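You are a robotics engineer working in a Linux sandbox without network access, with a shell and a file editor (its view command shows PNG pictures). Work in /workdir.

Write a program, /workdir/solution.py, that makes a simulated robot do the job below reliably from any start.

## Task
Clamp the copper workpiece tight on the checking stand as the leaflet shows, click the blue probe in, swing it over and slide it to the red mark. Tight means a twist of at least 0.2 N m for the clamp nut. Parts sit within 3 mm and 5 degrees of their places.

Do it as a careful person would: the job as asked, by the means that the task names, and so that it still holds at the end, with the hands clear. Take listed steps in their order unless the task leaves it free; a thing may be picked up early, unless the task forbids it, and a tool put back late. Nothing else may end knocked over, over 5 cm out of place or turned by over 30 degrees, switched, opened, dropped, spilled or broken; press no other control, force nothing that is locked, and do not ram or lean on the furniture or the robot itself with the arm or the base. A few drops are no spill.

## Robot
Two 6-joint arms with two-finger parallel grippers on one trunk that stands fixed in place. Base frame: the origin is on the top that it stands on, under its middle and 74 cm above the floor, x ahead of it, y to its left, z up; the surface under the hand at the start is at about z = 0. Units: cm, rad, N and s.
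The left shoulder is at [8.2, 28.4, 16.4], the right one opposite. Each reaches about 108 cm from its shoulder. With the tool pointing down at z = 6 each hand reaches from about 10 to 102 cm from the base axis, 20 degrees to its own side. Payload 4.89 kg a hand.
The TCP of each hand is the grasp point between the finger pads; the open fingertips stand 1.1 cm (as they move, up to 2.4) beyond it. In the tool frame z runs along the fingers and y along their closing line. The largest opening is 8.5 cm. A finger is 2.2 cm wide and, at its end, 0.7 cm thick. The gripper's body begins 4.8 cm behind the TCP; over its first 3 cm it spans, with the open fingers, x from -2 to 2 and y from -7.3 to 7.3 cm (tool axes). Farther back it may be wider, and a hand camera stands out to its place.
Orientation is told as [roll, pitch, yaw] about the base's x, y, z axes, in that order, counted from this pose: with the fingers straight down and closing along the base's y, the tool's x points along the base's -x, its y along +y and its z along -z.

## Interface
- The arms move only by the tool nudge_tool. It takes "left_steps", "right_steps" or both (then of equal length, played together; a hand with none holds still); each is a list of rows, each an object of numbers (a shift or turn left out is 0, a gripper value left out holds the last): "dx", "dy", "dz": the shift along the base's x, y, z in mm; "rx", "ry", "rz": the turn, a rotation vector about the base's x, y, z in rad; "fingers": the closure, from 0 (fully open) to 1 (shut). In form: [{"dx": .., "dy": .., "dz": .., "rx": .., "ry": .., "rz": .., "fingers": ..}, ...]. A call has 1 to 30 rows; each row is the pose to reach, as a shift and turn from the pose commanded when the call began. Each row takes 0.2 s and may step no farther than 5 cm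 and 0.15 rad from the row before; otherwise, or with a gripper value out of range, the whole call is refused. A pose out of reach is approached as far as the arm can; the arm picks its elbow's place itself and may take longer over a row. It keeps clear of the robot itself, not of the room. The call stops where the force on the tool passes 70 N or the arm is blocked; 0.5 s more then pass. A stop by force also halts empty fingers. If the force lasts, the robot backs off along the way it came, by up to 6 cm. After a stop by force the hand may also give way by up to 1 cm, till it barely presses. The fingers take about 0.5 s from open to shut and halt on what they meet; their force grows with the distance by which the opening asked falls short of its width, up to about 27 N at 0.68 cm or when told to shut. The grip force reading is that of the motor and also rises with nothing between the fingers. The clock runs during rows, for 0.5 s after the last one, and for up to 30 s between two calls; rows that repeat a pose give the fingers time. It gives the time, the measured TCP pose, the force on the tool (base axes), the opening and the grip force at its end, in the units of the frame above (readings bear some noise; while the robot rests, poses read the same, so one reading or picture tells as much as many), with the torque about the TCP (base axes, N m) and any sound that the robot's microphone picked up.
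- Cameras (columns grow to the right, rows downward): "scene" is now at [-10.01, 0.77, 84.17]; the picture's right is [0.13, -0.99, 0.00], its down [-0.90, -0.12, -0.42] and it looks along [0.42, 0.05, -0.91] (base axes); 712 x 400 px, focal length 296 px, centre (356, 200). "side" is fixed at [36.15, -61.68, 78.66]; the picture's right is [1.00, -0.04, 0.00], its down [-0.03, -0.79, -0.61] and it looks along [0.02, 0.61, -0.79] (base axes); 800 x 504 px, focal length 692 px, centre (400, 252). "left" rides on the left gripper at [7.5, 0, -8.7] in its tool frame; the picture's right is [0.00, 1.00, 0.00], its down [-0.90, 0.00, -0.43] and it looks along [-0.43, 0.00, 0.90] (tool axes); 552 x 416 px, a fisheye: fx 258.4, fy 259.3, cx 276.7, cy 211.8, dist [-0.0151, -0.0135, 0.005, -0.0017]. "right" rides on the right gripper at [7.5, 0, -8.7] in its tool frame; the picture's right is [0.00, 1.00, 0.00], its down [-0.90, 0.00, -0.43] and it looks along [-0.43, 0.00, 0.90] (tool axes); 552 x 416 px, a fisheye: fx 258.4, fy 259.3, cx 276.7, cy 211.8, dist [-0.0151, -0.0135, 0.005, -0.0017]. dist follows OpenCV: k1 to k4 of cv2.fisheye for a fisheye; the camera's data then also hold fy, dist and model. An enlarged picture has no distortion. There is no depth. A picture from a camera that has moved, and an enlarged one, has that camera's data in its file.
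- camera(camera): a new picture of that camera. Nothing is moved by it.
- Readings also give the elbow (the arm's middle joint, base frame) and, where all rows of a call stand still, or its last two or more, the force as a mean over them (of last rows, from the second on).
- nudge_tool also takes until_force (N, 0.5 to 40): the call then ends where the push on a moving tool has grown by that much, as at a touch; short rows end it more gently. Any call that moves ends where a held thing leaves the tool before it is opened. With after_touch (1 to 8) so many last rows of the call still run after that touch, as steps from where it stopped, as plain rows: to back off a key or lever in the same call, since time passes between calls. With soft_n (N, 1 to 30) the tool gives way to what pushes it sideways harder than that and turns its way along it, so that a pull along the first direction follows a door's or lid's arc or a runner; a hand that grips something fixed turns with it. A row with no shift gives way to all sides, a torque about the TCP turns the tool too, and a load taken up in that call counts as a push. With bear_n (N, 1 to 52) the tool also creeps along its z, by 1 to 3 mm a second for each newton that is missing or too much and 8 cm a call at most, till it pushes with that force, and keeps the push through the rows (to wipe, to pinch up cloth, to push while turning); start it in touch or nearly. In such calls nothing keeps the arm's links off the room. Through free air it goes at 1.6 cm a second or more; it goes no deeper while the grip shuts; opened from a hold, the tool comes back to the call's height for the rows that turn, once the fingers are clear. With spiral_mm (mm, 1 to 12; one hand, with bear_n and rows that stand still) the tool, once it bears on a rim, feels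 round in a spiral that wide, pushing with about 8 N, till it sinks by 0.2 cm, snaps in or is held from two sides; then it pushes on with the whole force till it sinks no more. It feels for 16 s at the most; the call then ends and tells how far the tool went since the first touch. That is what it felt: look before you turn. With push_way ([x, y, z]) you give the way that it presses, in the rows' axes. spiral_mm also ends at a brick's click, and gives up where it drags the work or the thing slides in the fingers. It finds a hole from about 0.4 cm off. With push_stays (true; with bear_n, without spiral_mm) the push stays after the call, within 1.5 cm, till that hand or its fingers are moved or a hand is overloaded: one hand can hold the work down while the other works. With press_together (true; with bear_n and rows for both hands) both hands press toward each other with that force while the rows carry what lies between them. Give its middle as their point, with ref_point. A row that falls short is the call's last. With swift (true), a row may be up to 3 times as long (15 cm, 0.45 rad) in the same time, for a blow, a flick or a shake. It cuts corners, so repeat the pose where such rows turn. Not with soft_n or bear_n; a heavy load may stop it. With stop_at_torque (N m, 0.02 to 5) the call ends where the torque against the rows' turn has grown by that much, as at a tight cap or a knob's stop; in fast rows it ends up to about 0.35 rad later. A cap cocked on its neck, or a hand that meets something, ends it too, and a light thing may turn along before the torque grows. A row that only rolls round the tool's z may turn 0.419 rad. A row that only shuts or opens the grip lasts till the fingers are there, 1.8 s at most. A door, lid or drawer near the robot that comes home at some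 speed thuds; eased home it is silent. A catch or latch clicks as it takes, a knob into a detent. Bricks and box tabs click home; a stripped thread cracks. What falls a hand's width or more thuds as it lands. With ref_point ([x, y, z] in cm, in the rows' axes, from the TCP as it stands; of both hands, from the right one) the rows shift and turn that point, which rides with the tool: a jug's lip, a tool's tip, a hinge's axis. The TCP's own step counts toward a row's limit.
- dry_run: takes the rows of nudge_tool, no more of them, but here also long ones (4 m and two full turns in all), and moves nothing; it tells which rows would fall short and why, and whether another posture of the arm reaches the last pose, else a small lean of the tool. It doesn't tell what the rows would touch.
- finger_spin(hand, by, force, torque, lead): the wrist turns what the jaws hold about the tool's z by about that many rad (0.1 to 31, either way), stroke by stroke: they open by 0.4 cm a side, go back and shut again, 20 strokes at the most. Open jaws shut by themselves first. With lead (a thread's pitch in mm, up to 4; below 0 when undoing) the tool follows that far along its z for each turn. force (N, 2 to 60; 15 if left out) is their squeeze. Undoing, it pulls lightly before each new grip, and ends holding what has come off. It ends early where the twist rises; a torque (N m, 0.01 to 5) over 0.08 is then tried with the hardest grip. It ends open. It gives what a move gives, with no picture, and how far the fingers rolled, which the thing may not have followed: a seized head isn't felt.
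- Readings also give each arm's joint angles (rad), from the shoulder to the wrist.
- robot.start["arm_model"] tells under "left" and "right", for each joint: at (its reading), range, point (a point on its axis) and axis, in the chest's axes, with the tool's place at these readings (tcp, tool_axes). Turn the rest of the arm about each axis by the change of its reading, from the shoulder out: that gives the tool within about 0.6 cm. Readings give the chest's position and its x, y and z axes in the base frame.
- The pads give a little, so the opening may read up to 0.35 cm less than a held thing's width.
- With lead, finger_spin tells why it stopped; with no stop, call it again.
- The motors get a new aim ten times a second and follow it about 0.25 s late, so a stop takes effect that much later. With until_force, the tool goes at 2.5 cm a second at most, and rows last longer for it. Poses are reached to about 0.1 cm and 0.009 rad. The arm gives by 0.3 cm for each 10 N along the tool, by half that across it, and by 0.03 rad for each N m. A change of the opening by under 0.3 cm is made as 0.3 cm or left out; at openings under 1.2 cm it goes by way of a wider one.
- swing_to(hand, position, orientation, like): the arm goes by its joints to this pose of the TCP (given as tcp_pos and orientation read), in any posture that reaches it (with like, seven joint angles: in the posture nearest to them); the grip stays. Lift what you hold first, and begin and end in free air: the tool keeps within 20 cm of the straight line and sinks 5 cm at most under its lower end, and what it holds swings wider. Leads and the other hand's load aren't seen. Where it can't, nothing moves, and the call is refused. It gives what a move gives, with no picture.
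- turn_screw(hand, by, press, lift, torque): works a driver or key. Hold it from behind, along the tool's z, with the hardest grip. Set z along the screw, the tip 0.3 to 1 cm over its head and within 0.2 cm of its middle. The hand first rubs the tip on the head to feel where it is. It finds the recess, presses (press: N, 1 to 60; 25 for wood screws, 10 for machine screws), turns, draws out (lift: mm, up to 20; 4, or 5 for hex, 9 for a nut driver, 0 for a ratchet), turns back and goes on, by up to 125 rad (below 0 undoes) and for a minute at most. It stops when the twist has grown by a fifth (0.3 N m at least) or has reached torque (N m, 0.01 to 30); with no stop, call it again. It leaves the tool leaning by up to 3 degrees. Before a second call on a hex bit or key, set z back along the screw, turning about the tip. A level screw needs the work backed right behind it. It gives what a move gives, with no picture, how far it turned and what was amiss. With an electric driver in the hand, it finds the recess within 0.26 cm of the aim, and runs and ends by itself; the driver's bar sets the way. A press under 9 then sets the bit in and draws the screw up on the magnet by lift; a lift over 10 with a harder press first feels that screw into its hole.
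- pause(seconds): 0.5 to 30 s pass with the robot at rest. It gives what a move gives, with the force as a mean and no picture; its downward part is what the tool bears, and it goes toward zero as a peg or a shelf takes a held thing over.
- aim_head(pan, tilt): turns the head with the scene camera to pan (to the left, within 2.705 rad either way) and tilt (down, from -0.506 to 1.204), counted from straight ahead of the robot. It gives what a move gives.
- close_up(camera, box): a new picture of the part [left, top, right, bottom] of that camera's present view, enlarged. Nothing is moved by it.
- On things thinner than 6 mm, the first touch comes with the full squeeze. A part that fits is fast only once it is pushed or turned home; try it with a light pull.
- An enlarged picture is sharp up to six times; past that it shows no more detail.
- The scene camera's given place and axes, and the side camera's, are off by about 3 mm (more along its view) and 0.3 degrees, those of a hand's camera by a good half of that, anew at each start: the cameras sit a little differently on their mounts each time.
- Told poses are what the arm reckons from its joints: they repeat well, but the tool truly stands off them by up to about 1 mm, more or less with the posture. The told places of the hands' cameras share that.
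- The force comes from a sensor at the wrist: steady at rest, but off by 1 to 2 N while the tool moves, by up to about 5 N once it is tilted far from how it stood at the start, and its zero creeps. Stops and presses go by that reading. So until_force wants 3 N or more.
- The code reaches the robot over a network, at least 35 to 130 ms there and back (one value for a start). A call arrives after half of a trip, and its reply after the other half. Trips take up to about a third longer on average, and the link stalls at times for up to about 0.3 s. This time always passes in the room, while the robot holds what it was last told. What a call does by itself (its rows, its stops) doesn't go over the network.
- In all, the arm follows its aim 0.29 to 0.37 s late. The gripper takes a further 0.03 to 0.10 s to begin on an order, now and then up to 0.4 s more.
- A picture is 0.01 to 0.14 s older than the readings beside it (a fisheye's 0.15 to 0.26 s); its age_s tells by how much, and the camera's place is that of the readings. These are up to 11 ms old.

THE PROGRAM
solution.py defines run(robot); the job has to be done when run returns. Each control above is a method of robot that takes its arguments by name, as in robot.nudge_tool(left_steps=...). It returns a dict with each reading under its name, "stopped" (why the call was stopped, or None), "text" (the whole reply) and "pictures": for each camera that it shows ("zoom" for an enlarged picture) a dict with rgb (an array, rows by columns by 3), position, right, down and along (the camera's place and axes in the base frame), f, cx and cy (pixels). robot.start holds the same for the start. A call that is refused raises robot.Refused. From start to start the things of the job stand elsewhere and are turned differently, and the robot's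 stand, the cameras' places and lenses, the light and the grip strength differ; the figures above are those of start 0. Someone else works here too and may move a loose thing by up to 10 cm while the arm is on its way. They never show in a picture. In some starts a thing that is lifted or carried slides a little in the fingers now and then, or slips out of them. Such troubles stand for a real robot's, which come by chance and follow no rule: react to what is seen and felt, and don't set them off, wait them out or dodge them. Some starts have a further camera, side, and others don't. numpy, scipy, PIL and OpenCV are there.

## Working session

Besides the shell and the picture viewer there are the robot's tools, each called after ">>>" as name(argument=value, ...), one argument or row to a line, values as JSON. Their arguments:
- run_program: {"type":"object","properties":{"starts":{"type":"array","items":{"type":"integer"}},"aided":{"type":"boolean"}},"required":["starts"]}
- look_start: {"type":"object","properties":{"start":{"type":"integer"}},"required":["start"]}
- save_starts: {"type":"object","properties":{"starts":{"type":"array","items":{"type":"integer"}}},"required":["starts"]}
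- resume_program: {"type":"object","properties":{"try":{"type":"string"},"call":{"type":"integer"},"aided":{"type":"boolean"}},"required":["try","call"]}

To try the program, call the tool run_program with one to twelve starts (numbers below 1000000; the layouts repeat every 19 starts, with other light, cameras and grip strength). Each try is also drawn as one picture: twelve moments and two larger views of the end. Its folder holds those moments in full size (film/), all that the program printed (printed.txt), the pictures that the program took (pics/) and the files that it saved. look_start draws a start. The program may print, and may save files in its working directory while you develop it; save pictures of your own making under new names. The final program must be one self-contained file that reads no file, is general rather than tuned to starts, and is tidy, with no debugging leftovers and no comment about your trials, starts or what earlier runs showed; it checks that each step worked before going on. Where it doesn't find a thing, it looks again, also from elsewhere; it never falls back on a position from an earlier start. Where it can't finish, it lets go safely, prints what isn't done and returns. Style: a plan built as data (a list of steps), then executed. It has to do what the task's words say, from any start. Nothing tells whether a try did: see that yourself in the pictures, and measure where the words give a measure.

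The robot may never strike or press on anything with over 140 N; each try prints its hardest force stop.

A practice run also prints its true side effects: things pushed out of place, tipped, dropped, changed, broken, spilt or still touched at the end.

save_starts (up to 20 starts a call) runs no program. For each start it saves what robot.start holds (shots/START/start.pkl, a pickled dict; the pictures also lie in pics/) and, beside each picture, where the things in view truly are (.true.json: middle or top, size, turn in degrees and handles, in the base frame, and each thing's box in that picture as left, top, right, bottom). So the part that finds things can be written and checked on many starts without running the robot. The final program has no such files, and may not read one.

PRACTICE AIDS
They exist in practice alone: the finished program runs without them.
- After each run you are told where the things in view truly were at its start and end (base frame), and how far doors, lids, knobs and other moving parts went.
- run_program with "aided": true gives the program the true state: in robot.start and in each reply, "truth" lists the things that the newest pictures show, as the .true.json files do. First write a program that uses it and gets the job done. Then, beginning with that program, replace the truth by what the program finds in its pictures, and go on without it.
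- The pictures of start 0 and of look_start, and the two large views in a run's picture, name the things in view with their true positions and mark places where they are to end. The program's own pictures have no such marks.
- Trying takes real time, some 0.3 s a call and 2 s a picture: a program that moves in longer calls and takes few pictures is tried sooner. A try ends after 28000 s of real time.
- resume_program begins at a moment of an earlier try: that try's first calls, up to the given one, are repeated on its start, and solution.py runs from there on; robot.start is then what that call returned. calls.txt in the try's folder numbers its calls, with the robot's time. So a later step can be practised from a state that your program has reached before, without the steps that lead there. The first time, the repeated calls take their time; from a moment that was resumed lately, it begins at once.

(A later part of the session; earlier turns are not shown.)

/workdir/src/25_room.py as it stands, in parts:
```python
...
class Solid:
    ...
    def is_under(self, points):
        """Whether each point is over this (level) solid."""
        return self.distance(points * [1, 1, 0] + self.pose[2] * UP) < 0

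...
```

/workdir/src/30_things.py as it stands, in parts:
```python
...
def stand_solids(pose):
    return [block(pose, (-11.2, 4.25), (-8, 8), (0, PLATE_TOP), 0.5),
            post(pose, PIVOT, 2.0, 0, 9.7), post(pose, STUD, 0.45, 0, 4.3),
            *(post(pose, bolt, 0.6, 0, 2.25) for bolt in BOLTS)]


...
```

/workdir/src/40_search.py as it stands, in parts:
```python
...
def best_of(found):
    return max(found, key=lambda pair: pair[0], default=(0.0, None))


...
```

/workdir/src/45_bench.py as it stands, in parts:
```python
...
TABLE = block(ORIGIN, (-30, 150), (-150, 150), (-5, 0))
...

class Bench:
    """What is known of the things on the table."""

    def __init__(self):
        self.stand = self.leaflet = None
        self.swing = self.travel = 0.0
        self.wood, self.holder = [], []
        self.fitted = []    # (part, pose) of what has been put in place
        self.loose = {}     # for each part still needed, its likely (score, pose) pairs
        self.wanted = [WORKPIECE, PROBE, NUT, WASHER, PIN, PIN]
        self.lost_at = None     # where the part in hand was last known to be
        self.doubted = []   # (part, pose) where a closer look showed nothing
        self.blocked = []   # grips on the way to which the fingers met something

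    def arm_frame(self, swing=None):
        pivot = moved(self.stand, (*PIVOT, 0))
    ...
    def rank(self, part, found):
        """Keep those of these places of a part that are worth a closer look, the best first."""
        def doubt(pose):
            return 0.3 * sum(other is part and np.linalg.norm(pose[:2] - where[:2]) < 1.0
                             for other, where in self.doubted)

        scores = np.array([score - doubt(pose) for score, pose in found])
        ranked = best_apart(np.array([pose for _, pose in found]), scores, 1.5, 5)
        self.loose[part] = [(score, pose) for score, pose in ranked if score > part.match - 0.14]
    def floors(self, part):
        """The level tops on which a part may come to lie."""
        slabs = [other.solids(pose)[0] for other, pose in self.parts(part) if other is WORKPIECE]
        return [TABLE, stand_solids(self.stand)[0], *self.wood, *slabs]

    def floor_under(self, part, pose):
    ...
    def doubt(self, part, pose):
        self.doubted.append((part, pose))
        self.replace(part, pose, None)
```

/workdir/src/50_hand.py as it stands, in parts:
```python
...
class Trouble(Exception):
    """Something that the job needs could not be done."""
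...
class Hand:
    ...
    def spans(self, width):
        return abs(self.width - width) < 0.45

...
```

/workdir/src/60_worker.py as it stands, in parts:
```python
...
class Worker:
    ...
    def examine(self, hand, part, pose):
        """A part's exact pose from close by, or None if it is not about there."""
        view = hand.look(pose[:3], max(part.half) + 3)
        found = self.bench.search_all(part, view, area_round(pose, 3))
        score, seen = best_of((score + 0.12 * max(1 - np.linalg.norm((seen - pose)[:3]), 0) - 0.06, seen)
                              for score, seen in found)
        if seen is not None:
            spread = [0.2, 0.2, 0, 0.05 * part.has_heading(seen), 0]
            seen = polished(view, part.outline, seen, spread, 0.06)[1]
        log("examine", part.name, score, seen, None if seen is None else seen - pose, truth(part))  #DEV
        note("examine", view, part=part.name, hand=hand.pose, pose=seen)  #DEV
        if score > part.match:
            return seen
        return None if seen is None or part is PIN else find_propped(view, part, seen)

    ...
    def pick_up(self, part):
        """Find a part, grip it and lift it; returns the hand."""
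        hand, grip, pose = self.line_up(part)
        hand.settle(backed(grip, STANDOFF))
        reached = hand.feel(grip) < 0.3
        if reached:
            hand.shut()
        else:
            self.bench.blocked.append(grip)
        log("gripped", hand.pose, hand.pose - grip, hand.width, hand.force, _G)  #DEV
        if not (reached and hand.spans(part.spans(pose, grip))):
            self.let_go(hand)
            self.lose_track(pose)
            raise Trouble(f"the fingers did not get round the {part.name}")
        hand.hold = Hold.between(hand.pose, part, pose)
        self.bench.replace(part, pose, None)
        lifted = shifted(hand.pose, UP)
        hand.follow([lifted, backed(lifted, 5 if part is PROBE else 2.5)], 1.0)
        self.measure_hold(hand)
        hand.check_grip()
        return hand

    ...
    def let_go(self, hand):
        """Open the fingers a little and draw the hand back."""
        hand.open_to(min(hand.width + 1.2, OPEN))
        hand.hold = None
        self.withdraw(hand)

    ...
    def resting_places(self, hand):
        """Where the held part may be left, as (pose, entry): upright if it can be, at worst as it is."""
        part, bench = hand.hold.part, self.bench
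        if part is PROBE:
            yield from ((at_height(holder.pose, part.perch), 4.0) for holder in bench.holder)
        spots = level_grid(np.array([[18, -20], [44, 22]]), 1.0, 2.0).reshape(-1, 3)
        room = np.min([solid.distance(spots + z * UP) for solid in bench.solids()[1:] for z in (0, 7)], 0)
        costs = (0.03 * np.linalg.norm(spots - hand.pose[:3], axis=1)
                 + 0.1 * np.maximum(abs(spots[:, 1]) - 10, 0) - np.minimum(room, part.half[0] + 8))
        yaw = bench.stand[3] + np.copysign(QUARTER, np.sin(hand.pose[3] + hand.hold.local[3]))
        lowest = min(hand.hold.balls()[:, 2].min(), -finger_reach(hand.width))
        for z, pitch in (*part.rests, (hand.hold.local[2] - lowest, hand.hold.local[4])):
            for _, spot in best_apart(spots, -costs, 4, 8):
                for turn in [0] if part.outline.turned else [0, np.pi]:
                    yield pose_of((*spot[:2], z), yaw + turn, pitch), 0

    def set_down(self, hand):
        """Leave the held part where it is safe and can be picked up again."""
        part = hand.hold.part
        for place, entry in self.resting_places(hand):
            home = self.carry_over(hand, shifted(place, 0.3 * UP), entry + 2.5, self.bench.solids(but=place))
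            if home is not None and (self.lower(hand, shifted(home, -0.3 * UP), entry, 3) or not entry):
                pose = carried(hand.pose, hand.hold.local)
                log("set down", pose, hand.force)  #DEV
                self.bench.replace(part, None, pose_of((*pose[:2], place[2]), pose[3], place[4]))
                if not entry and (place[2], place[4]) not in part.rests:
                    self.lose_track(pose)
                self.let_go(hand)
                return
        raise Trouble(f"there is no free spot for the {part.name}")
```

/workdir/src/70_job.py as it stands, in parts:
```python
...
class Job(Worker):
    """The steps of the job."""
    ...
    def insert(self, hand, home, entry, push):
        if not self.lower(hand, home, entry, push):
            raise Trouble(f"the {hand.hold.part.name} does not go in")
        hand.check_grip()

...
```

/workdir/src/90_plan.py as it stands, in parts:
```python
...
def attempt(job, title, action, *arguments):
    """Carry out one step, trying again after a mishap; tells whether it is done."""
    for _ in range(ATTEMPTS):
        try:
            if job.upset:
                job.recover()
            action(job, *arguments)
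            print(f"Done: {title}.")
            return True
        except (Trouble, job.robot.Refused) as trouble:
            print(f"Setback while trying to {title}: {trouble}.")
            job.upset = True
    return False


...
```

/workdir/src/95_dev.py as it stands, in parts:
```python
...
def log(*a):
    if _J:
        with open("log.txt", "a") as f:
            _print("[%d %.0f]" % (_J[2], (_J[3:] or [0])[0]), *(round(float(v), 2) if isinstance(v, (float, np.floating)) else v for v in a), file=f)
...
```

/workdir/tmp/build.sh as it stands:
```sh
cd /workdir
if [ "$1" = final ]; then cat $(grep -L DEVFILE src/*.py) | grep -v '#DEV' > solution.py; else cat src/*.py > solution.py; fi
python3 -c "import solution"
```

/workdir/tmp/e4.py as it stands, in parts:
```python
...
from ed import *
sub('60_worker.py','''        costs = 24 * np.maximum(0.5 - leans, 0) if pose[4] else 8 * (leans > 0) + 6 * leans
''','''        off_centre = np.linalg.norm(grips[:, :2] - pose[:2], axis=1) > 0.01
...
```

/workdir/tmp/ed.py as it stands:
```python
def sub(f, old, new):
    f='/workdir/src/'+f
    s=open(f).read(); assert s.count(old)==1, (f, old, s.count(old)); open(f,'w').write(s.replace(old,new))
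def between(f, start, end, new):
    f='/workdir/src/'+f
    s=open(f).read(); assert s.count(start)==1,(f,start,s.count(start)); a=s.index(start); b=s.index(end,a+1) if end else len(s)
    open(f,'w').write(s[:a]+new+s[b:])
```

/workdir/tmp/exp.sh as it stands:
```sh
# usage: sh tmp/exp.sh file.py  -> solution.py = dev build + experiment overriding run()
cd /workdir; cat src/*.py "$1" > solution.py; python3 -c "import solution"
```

```bash
cd /workdir && grep -n -E "approach|hold|set down|Setback|examine|gripped|touch|press" runs/050_start62/log.txt | sed -n 1,400p | cut -c1-220 | awk -F'[][ ]' '{print}' | grep -E "\[(3[3-9][0-9]|4[0-9][0-9]) " | head -70; cat tmp/x_slip.py
```

```text
64:[342 601] approach left [29.11  2.2  22.    0.    0.  ] room 13.12 cost 0.06 try 0
66:[349 617] approach left [19.53  4.47  2.55 -2.01 -0.55] room 0.72 cost 1.15 try 0
67:[351 618] examine workpiece 0.73 [19.07  3.48  0.75  1.13  3.2 ] [-0.04 -0.1   0.    0.    0.  ] [([19.2, 3.6, 0.8], -115.0, 176)]
68:[359 638] gripped [19.48  4.35  2.53 -2.01 -0.55] [-0.01 -0.01 -0.02  0.   -0.  ] 4.37 [-2.   0.1  0.2] [30.5, 0.0]
69:[362 641] hold workpiece [-0.12  0.   -2.02  3.14  2.65] sunk 0.83 [ 0.05 -0.06 -0.11  0.    0.01] askew 0.83 [ 0.08 -0.06 -0.14  0.    0.01] False
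70:[362 641] no approach left [18.    5.06 -0.81 -7.85  2.65] tries 0 room -4.64
71:[362 641] no approach left [18.    6.94 -0.81 -4.71  2.65] tries 0 room -4.64
72:[362 641] no approach left [18.   -0.94 -0.81 -7.85  2.65] tries 0 room -4.64
73:[362 641] no approach left [18.    0.94 -0.81 -4.71  2.65] tries 0 room -4.64
74:[362 641] no approach left [18.   -6.94 -0.81 -7.85  2.65] tries 0 room -4.64
75:[362 641] no approach left [18.   -5.06 -0.81 -4.71  2.65] tries 0 room -4.64
76:[362 641] no approach left [30.   13.06 -0.81 -7.85  2.65] tries 0 room -4.64
77:[362 641] no approach left [30.   14.94 -0.81 -4.71  2.65] tries 0 room -4.64
78:[362 641] no approach left [ 20.   -10.94  -0.81  -7.85   2.65] tries 0 room -4.64
79:[362 641] no approach left [20.   -9.06 -0.81 -4.71  2.65] tries 0 room -4.64
80:[362 641] no approach left [30.   19.06 -0.81 -7.85  2.65] tries 0 room -4.64
81:[362 641] no approach left [30.   20.94 -0.81 -4.71  2.65] tries 0 room -4.64
82:[362 641] no approach left [ 30.   -16.94  -0.81  -7.85   2.65] tries 0 room -4.64
83:[362 641] no approach left [ 30.   -15.06  -0.81  -4.71   2.65] tries 0 room -4.64
84:[362 641] no approach left [20.    9.06 -0.81 -7.85  2.65] tries 0 room -4.64
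85:[362 641] no approach left [20.   10.94 -0.81 -4.71  2.65] tries 0 room -4.64
86:[362 641] no approach left [18.    4.09  6.94 -7.85  1.08] tries 0 room 0.1
87:[363 641] no approach left [18.    7.91  6.94 -4.71  1.08] tries 1 room 4.64
88:[363 641] no approach left [18.   -1.91  6.94 -7.85  1.08] tries 0 room -0.08
89:[367 641] no approach left [18.    1.91  6.94 -4.71  1.08] tries 1 room 1.53
90:[367 641] no approach left [18.   -7.91  6.94 -7.85  1.08] tries 0 room -1.43
91:[372 660] approach left [18.   -4.09  6.94  1.57  1.08] room 1.26 cost 0.64 try 0
92:[374 661] hold workpiece [-0.07 -0.   -2.12  3.14  2.65] sunk 0.82 [-0.09  0.04 -0.01  0.   -0.  ] askew 0.8 [-0.09  0.04 -0.01  0.   -0.01] False
93:[377 670] touch [ 0.02 -0.04 -0.17 -0.    0.  ] [0.3 0.4 1.4] True
94:[378 673] press [ 0.02 -0.01 -0.17 -0.    0.  ] [0.  0.4 1.4] False
95:[378 673] set down [18.02 -6.01  5.53  4.71  1.57] [-1.8 -2.1 -5. ]
96:[388 690] approach right [18.02 -6.01  9.4   1.57  0.  ] room 5.59 cost 12.15 try 0
97:[390 691] examine workpiece 0.58 [18.   -5.89  5.7   4.7   1.57] [-0.02  0.13  0.   -0.01  0.  ] [([18.0, -5.9, 5.7], 6.0, 90)]
98:[398 709] gripped [17.97 -5.92  9.41  1.56  0.  ] [-0.03 -0.03  0.01  0.    0.  ] 4.41 [0.  0.4 0.6] [0.0, 30.3]
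99:[401 712] hold workpiece [ 0.03 -0.   -3.71  3.14  1.57] sunk 0.67 [ 0.03  0.01 -0.17  0.   -0.01] askew 0.64 [ 0.04  0.01 -0.19  0.   -0.01] False
100:[401 712] no approach right [ 17.99  -2.12   1.19 -10.99   1.57] tries 0 room -4.93
101:[401 712] no approach right [18.01 -9.88  1.19 -7.85  1.57] tries 0 room -4.93
102:[401 712] no approach right [ 17.99   3.88   1.19 -10.99   1.57] tries 0 room -4.93
103:[401 712] no approach right [18.01 -3.88  1.19 -7.85  1.57] tries 0 room -5.67
104:[401 712] no approach right [ 17.99   9.88   1.19 -10.99   1.57] tries 0 room -4.93
105:[401 712] no approach right [18.01  2.12  1.19 -7.85  1.57] tries 0 room -5.57
106:[401 712] no approach right [ 19.99  -6.12   1.19 -10.99   1.57] tries 0 room -5.75
107:[401 712] no approach right [ 20.01 -13.88   1.19  -7.85   1.57] tries 0 room -4.93
108:[401 712] no approach right [ 29.99  17.88   1.19 -10.99   1.57] tries 0 room -4.93
109:[401 712] no approach right [30.01 10.12  1.19 -7.85  1.57] tries 0 room -5.57
110:[401 712] no approach right [ 29.99 -12.12   1.19 -10.99   1.57] tries 0 room -4.96
111:[401 712] no approach right [ 30.01 -19.88   1.19  -7.85   1.57] tries 0 room -9.58
112:[401 712] no approach right [ 29.99  23.88   1.19 -10.99   1.57] tries 0 room -4.93
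113:[401 712] no approach right [30.01 16.12  1.19 -7.85  1.57] tries 0 room -6.9
114:[401 712] no approach right [ 25.99  -8.12   1.19 -10.99   1.57] tries 0 room -5.25
115:[401 712] no approach right [ 26.01 -15.88   1.19  -7.85   1.57] tries 0 room -5.58
116:[408 721] hold workpiece [ 0.06  0.   -3.88  3.14  1.57] sunk 0.71 [ 0.01  0.05 -0.01  0.   -0.  ] askew 0.7 [ 0.03  0.06 -0.05  0.   -0.01] False
117:[414 734] touch [-0.02  0.08 -0.14  0.    0.  ] [0.1 0.  0.4] True
118:[415 736] press [-0.02  0.08 -0.17  0.    0.  ] [0.2 0.4 2.3] False
119:[415 736] set down [17.98 -5.93  5.53  4.71  1.57] [ 0.6  1.  -2.6]
120:[423 744] examine workpiece 0.57 [17.95 -6.06  5.7  -1.58  1.57] [-0.03 -0.12  0.   -6.29  0.  ] [([18.0, -6.1, 5.7], 7.0, 90)]
121:[431 762] gripped [17.95 -6.03  9.44  1.56 -0.  ] [ 0.    0.03  0.04 -0.   -0.  ] 4.41 [0.4 0.7 0.3] [0.1, 30.7]
122:[434 765] hold workpiece [-0.03  0.   -3.74  3.14  1.57] sunk 0.7 [ 0.12  0.04 -0.17  0.   -0.  ] askew 0.68 [ 0.16  0.05 -0.24  0.   -0.01] False
123:[434 765] no approach right [ 17.99  -2.09   1.21 -10.99   1.57] tries 0 room -4.95
124:[434 765] no approach right [18.01 -9.91  1.21 -7.85  1.57] tries 0 room -4.95
125:[434 765] no approach right [ 17.99   3.91   1.21 -10.99   1.57] tries 0 room -4.95
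126:[434 765] no approach right [18.01 -3.91  1.21 -7.85  1.57] tries 0 room -5.6
127:[434 765] no approach right [ 17.99   9.91   1.21 -10.99   1.57] tries 0 room -4.95
128:[434 765] no approach right [18.01  2.09  1.21 -7.85  1.57] tries 0 room -5.55
129:[434 765] no approach right [ 19.99  -6.09   1.21 -10.99   1.57] tries 0 room -5.75
130:[434 765] no approach right [ 20.01 -13.91   1.21  -7.85   1.57] tries 0 room -4.95
131:[434 765] no approach right [ 29.99  17.91   1.21 -10.99   1.57] tries 0 room -4.95
132:[434 765] no approach right [30.01 10.09  1.21 -7.85  1.57] tries 0 room -5.55
133:[434 765] no approach right [ 29.99 -12.09   1.21 -10.99   1.57] tries 0 room -4.97
134:[434 765] no approach right [ 30.01 -19.91   1.21  -7.85   1.57] tries 0 room -9.61


_run, _travel = run, Worker.travel
_left = []
_rng = []
def travel(self, hand, goal, *then):
    if hand.hold and hand.hold.part in _left and hand.hold.is_straight():
        rng = _rng[0]
        for path in self.routes(hand, goal):
            if hand.can_follow([*path, *then]):
                _left.remove(hand.hold.part)
                poses = subdivided([hand.pose, *path], 2.5, 0.08)
                k = len(poses) if rng.random() < 0.3 else int(len(poses) * rng.uniform(0.3, 1))
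                hand.play(poses[:k])
                log("=========== DROP", hand.hold.part.name, hand.pose, k, len(poses))
                hand.open_to(hand.width + 1.0); hand.wait(); hand.shut()
                raise Trouble("dropped for a test")
    return _travel(self, hand, goal, *then)
Worker.travel = travel
def run(robot):
    _rng[:] = [np.random.default_rng(int(abs(robot.start["left_tcp_pos"][0] * 100 + robot.start["right_tcp_pos"][1] * 1000)))]
    _left[:] = [PIN, PIN, WORKPIECE, WASHER, NUT, PROBE]
    _run(robot)
_look_round = Worker.look_round
def look_round(self, part, spot):
    _left.append(None)
    if _left.count(None) > 30: raise SystemError("too long a search")
    return _look_round(self, part, spot)
Worker.look_round = look_round
```

```bash
cd /workdir && cp -r src tmp/src_bak_050 && python3 - <<'E'
import sys; sys.path.insert(0,'tmp')
from ed import *
sub('45_bench.py','''        self.blocked = []   # grips on the way to which the fingers met something
''','''        self.blocked = []   # grips on the way to which the fingers met something
        self.left_at = []   # (part, pose) of what has been set down
''')
sub('45_bench.py','''        return [TABLE, stand_solids(self.stand)[0], *self.wood, *slabs]
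''','''        flat = [wood for wood in self.wood if not any(wood.is_under(tall.pose[:3]) for tall in self.holder)]
        return [TABLE, stand_solids(self.stand)[0], *flat, *slabs]
''')
sub('45_bench.py','''        def doubt(pose):
            return 0.3 * sum(other is part and np.linalg.norm(pose[:2] - where[:2]) < 1.0
                             for other, where in self.doubted)

        scores = np.array([score - doubt(pose) for score, pose in found])
''','''        scores = np.array([score - 0.3 * count_near(self.doubted, part, pose, 1.0) for score, pose in found])
''')
sub('45_bench.py','''class Bench:
''','''def count_near(notes, part, places, reach):
    """How many of these (part, pose) notes on a part lie within reach of each place."""
    return sum(np.linalg.norm(places[..., :3] - pose[:3], axis=-1) < reach
               for other, pose in notes if other is part)


class Bench:
''')
sub('45_bench.py','''        self.doubted = []   # (part, pose) where a closer look showed nothing
''','''        self.doubted = []   # (part, pose) where a closer look showed nothing
        self.missed = []    # (part, pose) where the fingers shut on nothing
''')
sub('60_worker.py','''        score, seen = best_of((score + 0.12 * max(1 - np.linalg.norm((seen - pose)[:3]), 0) - 0.06, seen)
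                              for score, seen in found)
''','''        score, seen = best_of((score + 0.12 * max(1 - np.linalg.norm((seen - pose)[:3]), 0) - 0.06
                               - 0.12 * count_near(self.bench.missed, part, seen, 0.5), seen)
                              for score, seen in found)
''')
sub('60_worker.py','''        if not (reached and hand.spans(part.spans(pose, grip))):
            self.let_go(hand)
''','''        if not (reached and hand.spans(part.spans(pose, grip))):
            self.bench.missed += [(part, pose)] * int(hand.width < 0.4)
            self.let_go(hand)
''')
sub('60_worker.py','''                 + 0.1 * np.maximum(abs(spots[:, 1]) - 10, 0) - np.minimum(room, part.half[0] + 8))
''','''                 + 0.1 * np.maximum(abs(spots[:, 1]) - 10, 0) - np.minimum(room, part.half[0] + 8)
                 + 3.0 * count_near(bench.left_at, part, spots, 9))
''')
sub('60_worker.py','''                log("set down", pose, hand.force)  #DEV
''','''                log("set down", pose, hand.force)  #DEV
                self.bench.left_at.append((part, pose))
''')
E
sh tmp/build.sh; grep -n "set down\|Setback\|DROP" runs/050_start62/log.txt | head -30 | cut -c1-200; sed -n 1,5p runs/050_start62/calls.txt | cut -c1-200
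```

```text
10:[82 136] =========== DROP pin [31.14 11.02 11.28 -0.   -0.  ] 13 23
11:[86 140] Setback while trying to put in the first pin: dropped for a test.
18:[127 230] Setback while trying to put in the first pin: the fingers did not get round the pin.
34:[194 366] set down [18.02 -8.01  1.5  -1.17  0.  ] [-1.  -2.   0.2]
39:[220 411] =========== DROP pin [27.87 -5.22  8.35  0.01 -0.  ] 9 9
40:[224 416] Setback while trying to put in the first pin: dropped for a test.
58:[302 545] =========== DROP workpiece [23.85  2.18  8.88 -1.72 -0.01] 6 10
59:[306 549] Setback while trying to lay the workpiece on the pins: dropped for a test.
95:[378 673] set down [18.02 -6.01  5.53  4.71  1.57] [-1.8 -2.1 -5. ]
119:[415 736] set down [17.98 -5.93  5.53  4.71  1.57] [ 0.6  1.  -2.6]
142:[446 788] set down [17.97 -6.03  5.5   4.71  1.57] [ 0.4  0.8 -5. ]
165:[479 840] set down [17.97 -5.99  5.52  4.72  1.57] [ 0.2  0.8 -3.1]
188:[511 891] set down [18.04 -6.    5.48  4.71  1.57] [ 0.2  0.6 -3. ]
211:[545 946] set down [18.02 -6.    5.51  4.71  1.56] [-0.2  0.5 -3. ]
212:[547 949] Setback while trying to lay the workpiece on the pins: the workpiece cannot be held straight over its place.
236:[582 1003] set down [18.02 -6.04  5.57  4.72  1.57] [ 0.7  1.5 -5.1]
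259:[617 1058] set down [17.95 -6.01  5.48  4.71  1.57] [ 0.2  1.3 -3.2]
282:[653 1114] set down [18.02 -5.99  5.49  4.71  1.57] [ 0.3  0.9 -2.6]
305:[688 1170] set down [17.98 -5.99  5.53  4.71  1.57] [ 0.5  0.8 -5.5]
328:[720 1220] set down [17.99 -6.02  5.52  4.72  1.57] [ 0.2  1.3 -3.2]
351:[756 1274] set down [17.92 -6.01  5.55  4.72  1.57] [ 0.6  1.4 -5.1]
352:[758 1277] Setback while trying to lay the workpiece on the pins: the workpiece cannot be held straight over its place.
376:[793 1332] set down [18.04 -6.03  5.46  4.72  1.57] [ 0.6  0.6 -5.7]
399:[828 1386] set down [18.02 -5.92  5.48  4.72  1.57] [ 1.2  1.4 -3.3]
422:[865 1442] set down [18.03 -6.07  5.54  4.71  1.57] [ 0.5  0.8 -5.4]
445:[900 1496] set down [18.03 -6.03  5.51  4.71  1.57] [ 1.2  1.2 -2.9]
468:[935 1551] set down [18.   -5.97  5.48  4.71  1.57] [ 0.6  1.  -2.7]
491:[970 1604] set down [17.98 -5.99  5.54  4.72  1.58] [ 0.3  1.  -5.1]
492:[972 1606] Setback while trying to lay the workpiece on the pins: the workpiece cannot be held straight over its place.
516:[1006 1659] set down [17.99 -6.02  5.51  4.71  1.57] [ 1.4  0.7 -3. ]
1 1.4 s nudge_tool
2 3.0 s nudge_tool
3 5.1 s nudge_tool
4 7.1 s nudge_tool
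5 8.4 s aim_head
```

```bash
cd /workdir && python3 - <<'E'
import sys; sys.path.insert(0,'tmp')
from ed import *
sub('45_bench.py','part, pose, 1.0) for score','part, pose, 1.2) for score')
sub('90_plan.py','except (Trouble, job.robot.Refused) as trouble:','except (Trouble, job.robot.Refused, ValueError, cv2.error) as trouble:')
E
cat > tmp/x_giveup.py <<'E'

_find = Bench.find_fixtures
_count = []
def find_fixtures(self, view):
    _count.append(1)
    ok = _find(self, view)
    log("find", len(_count), ok, self.stand, self.leaflet)
    return ok and len(_count) > 1
Bench.find_fixtures = find_fixtures
def insert(self, hand, home, entry, push):
    raise Trouble("test: does not go in")
Job.insert = insert
ATTEMPTS = 2
E
sh tmp/exp.sh tmp/x_giveup.py
```

```text
(no output)
```

>>> run_program(
  starts=[66,70],
)

```text
start 66: the program ran to its end; ended at 216 s after 151 calls; force stops 0; side effects: none; picture: runs/051_start66/film.png
truly, at the start (base frame, cm): locating pin middle [29.5, -20.8, 1.5], turned -46.0 degrees; locating pin middle [23.1, -6.2, 1.5], turned 158.0 degrees; copper test workpiece middle [26.1, 17.3, 0.8], turned -26.0 degrees; clamp washer middle [44.5, 5.5, 2.1], turned -90.0 degrees; clamp nut middle [34.4, 1.0, 0.8], turned 109.0 degrees; gauging probe middle [27.0, -28.0, 6.6], turned -90.0 degrees; swing arm middle [42.3, -20.3, 8.0], turned to 80.0 degrees (shut 0.0, open 80.0); probe slide middle [40.9, -21.8, 7.9], slid to 0.0 (shut 0.0, open 4.2); probe leaflet middle [59.6, -2.6, 13.3], turned -97.0 degrees; scrap tray middle [36.0, -50.8, 1.5], turned -90.0 degrees; clogged element middle [41.0, -62.0, 2.8], turned -90.0 degrees; notebook middle [60.0, 30.0, 0.7], turned -84.0 degrees
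truly, at the end (base frame, cm): locating pin middle [29.5, -20.8, 1.5], turned -46.0 degrees; locating pin middle [18.1, 0.1, 1.5], turned 177.0 degrees; copper test workpiece middle [26.1, 17.3, 0.8], turned -26.0 degrees; clamp washer middle [44.5, 5.5, 2.1], turned -90.0 degrees; clamp nut middle [34.4, 1.0, 0.8], turned 109.0 degrees; gauging probe middle [27.0, -28.0, 6.6], turned -90.0 degrees; swing arm middle [42.3, -20.3, 8.0], turned to 80.0 degrees (shut 0.0, open 80.0); probe slide middle [40.9, -21.8, 7.9], slid to 0.0 (shut 0.0, open 4.2); probe leaflet middle [59.6, -2.6, 13.3], turned -97.0 degrees
truly, parts that move: swing arm turns from 0 (shut) to 80 (open) degrees: 80 at the start, 80 to 80 on the way, 80 at the end; probe slide slides from 0 (shut) to 42 (open) mm: 0 at the start, 0 to 0 on the way, 0 at the end
Setback while trying to put in the first pin: test: does not go in.
Setback while trying to put in the first pin: test: does not go in.
Not done: put in the first pin; put in the second pin; lay the workpiece on the pins; put the washer on the stud; screw the nut on; tighten the nut; put the pro

start 70: the program ran to its end; ended at 248 s after 149 calls; force stops 0; side effects: none; picture: runs/051_start70/film.png
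truly, at the start (base frame, cm): locating pin middle [23.3, -18.2, 1.5], turned 140.0 degrees; locating pin middle [37.7, -3.1, 1.5], turned 153.0 degrees; copper test workpiece middle [33.5, 23.0, 0.8], turned -12.0 degrees; clamp washer middle [34.5, 15.5, 2.1], turned -90.0 degrees; clamp nut middle [24.4, 32.9, 0.8], turned 78.0 degrees; gauging probe middle [17.0, -18.0, 6.6], turned -90.0 degrees; probe leaflet middle [52.5, -0.2, 13.3], turned -91.0 degrees; notebook middle [50.0, 40.0, 0.7], turned -84.0 degrees; swing arm middle [32.3, -10.3, 8.0], turned to 80.0 degrees (shut 0.0, open 80.0); probe slide middle [30.9, -11.8, 7.9], slid to 0.0 (shut 0.0, open 4.2)
truly, at the end (base frame, cm): locating pin middle [23.9, -14.0, 1.5], turned 128.0 degrees; locating pin middle [37.7, -3.1, 1.5], turned 153.0 degrees; copper test workpiece middle [33.5, 23.0, 0.8], turned -12.0 degrees; clamp washer middle [34.5, 15.5, 2.1], turned -90.0 degrees; clamp nut middle [24.4, 32.9, 0.8], turned 78.0 degrees; gauging probe middle [17.0, -18.0, 6.6], turned -90.0 degrees; swing arm middle [32.3, -10.3, 8.0], turned to 80.0 degrees (shut 0.0, open 80.0); probe slide middle [30.9, -11.8, 7.9], slid to 0.0 (shut 0.0, open 4.2); probe leaflet middle [52.5, -0.2, 13.3], turned -91.0 degrees
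truly, parts that move: swing arm turns from 0 (shut) to 80 (open) degrees: 80 at the start, 80 to 80 on the way, 80 at the end; probe slide slides from 0 (shut) to 42 (open) mm: 0 at the start, 0 to 0 on the way, 0 at the end
Setback while trying to put in the first pin: test: does not go in.
Setback while trying to put in the first pin: test: does not go in.
Not done: put in the first pin; put in the second pin; lay the workpiece on the pins; put the washer on the stud; screw the nut on; tighten the nut; put the pro
```

```bash
cd /workdir && sh tmp/build.sh
```

```text
(no output)
```

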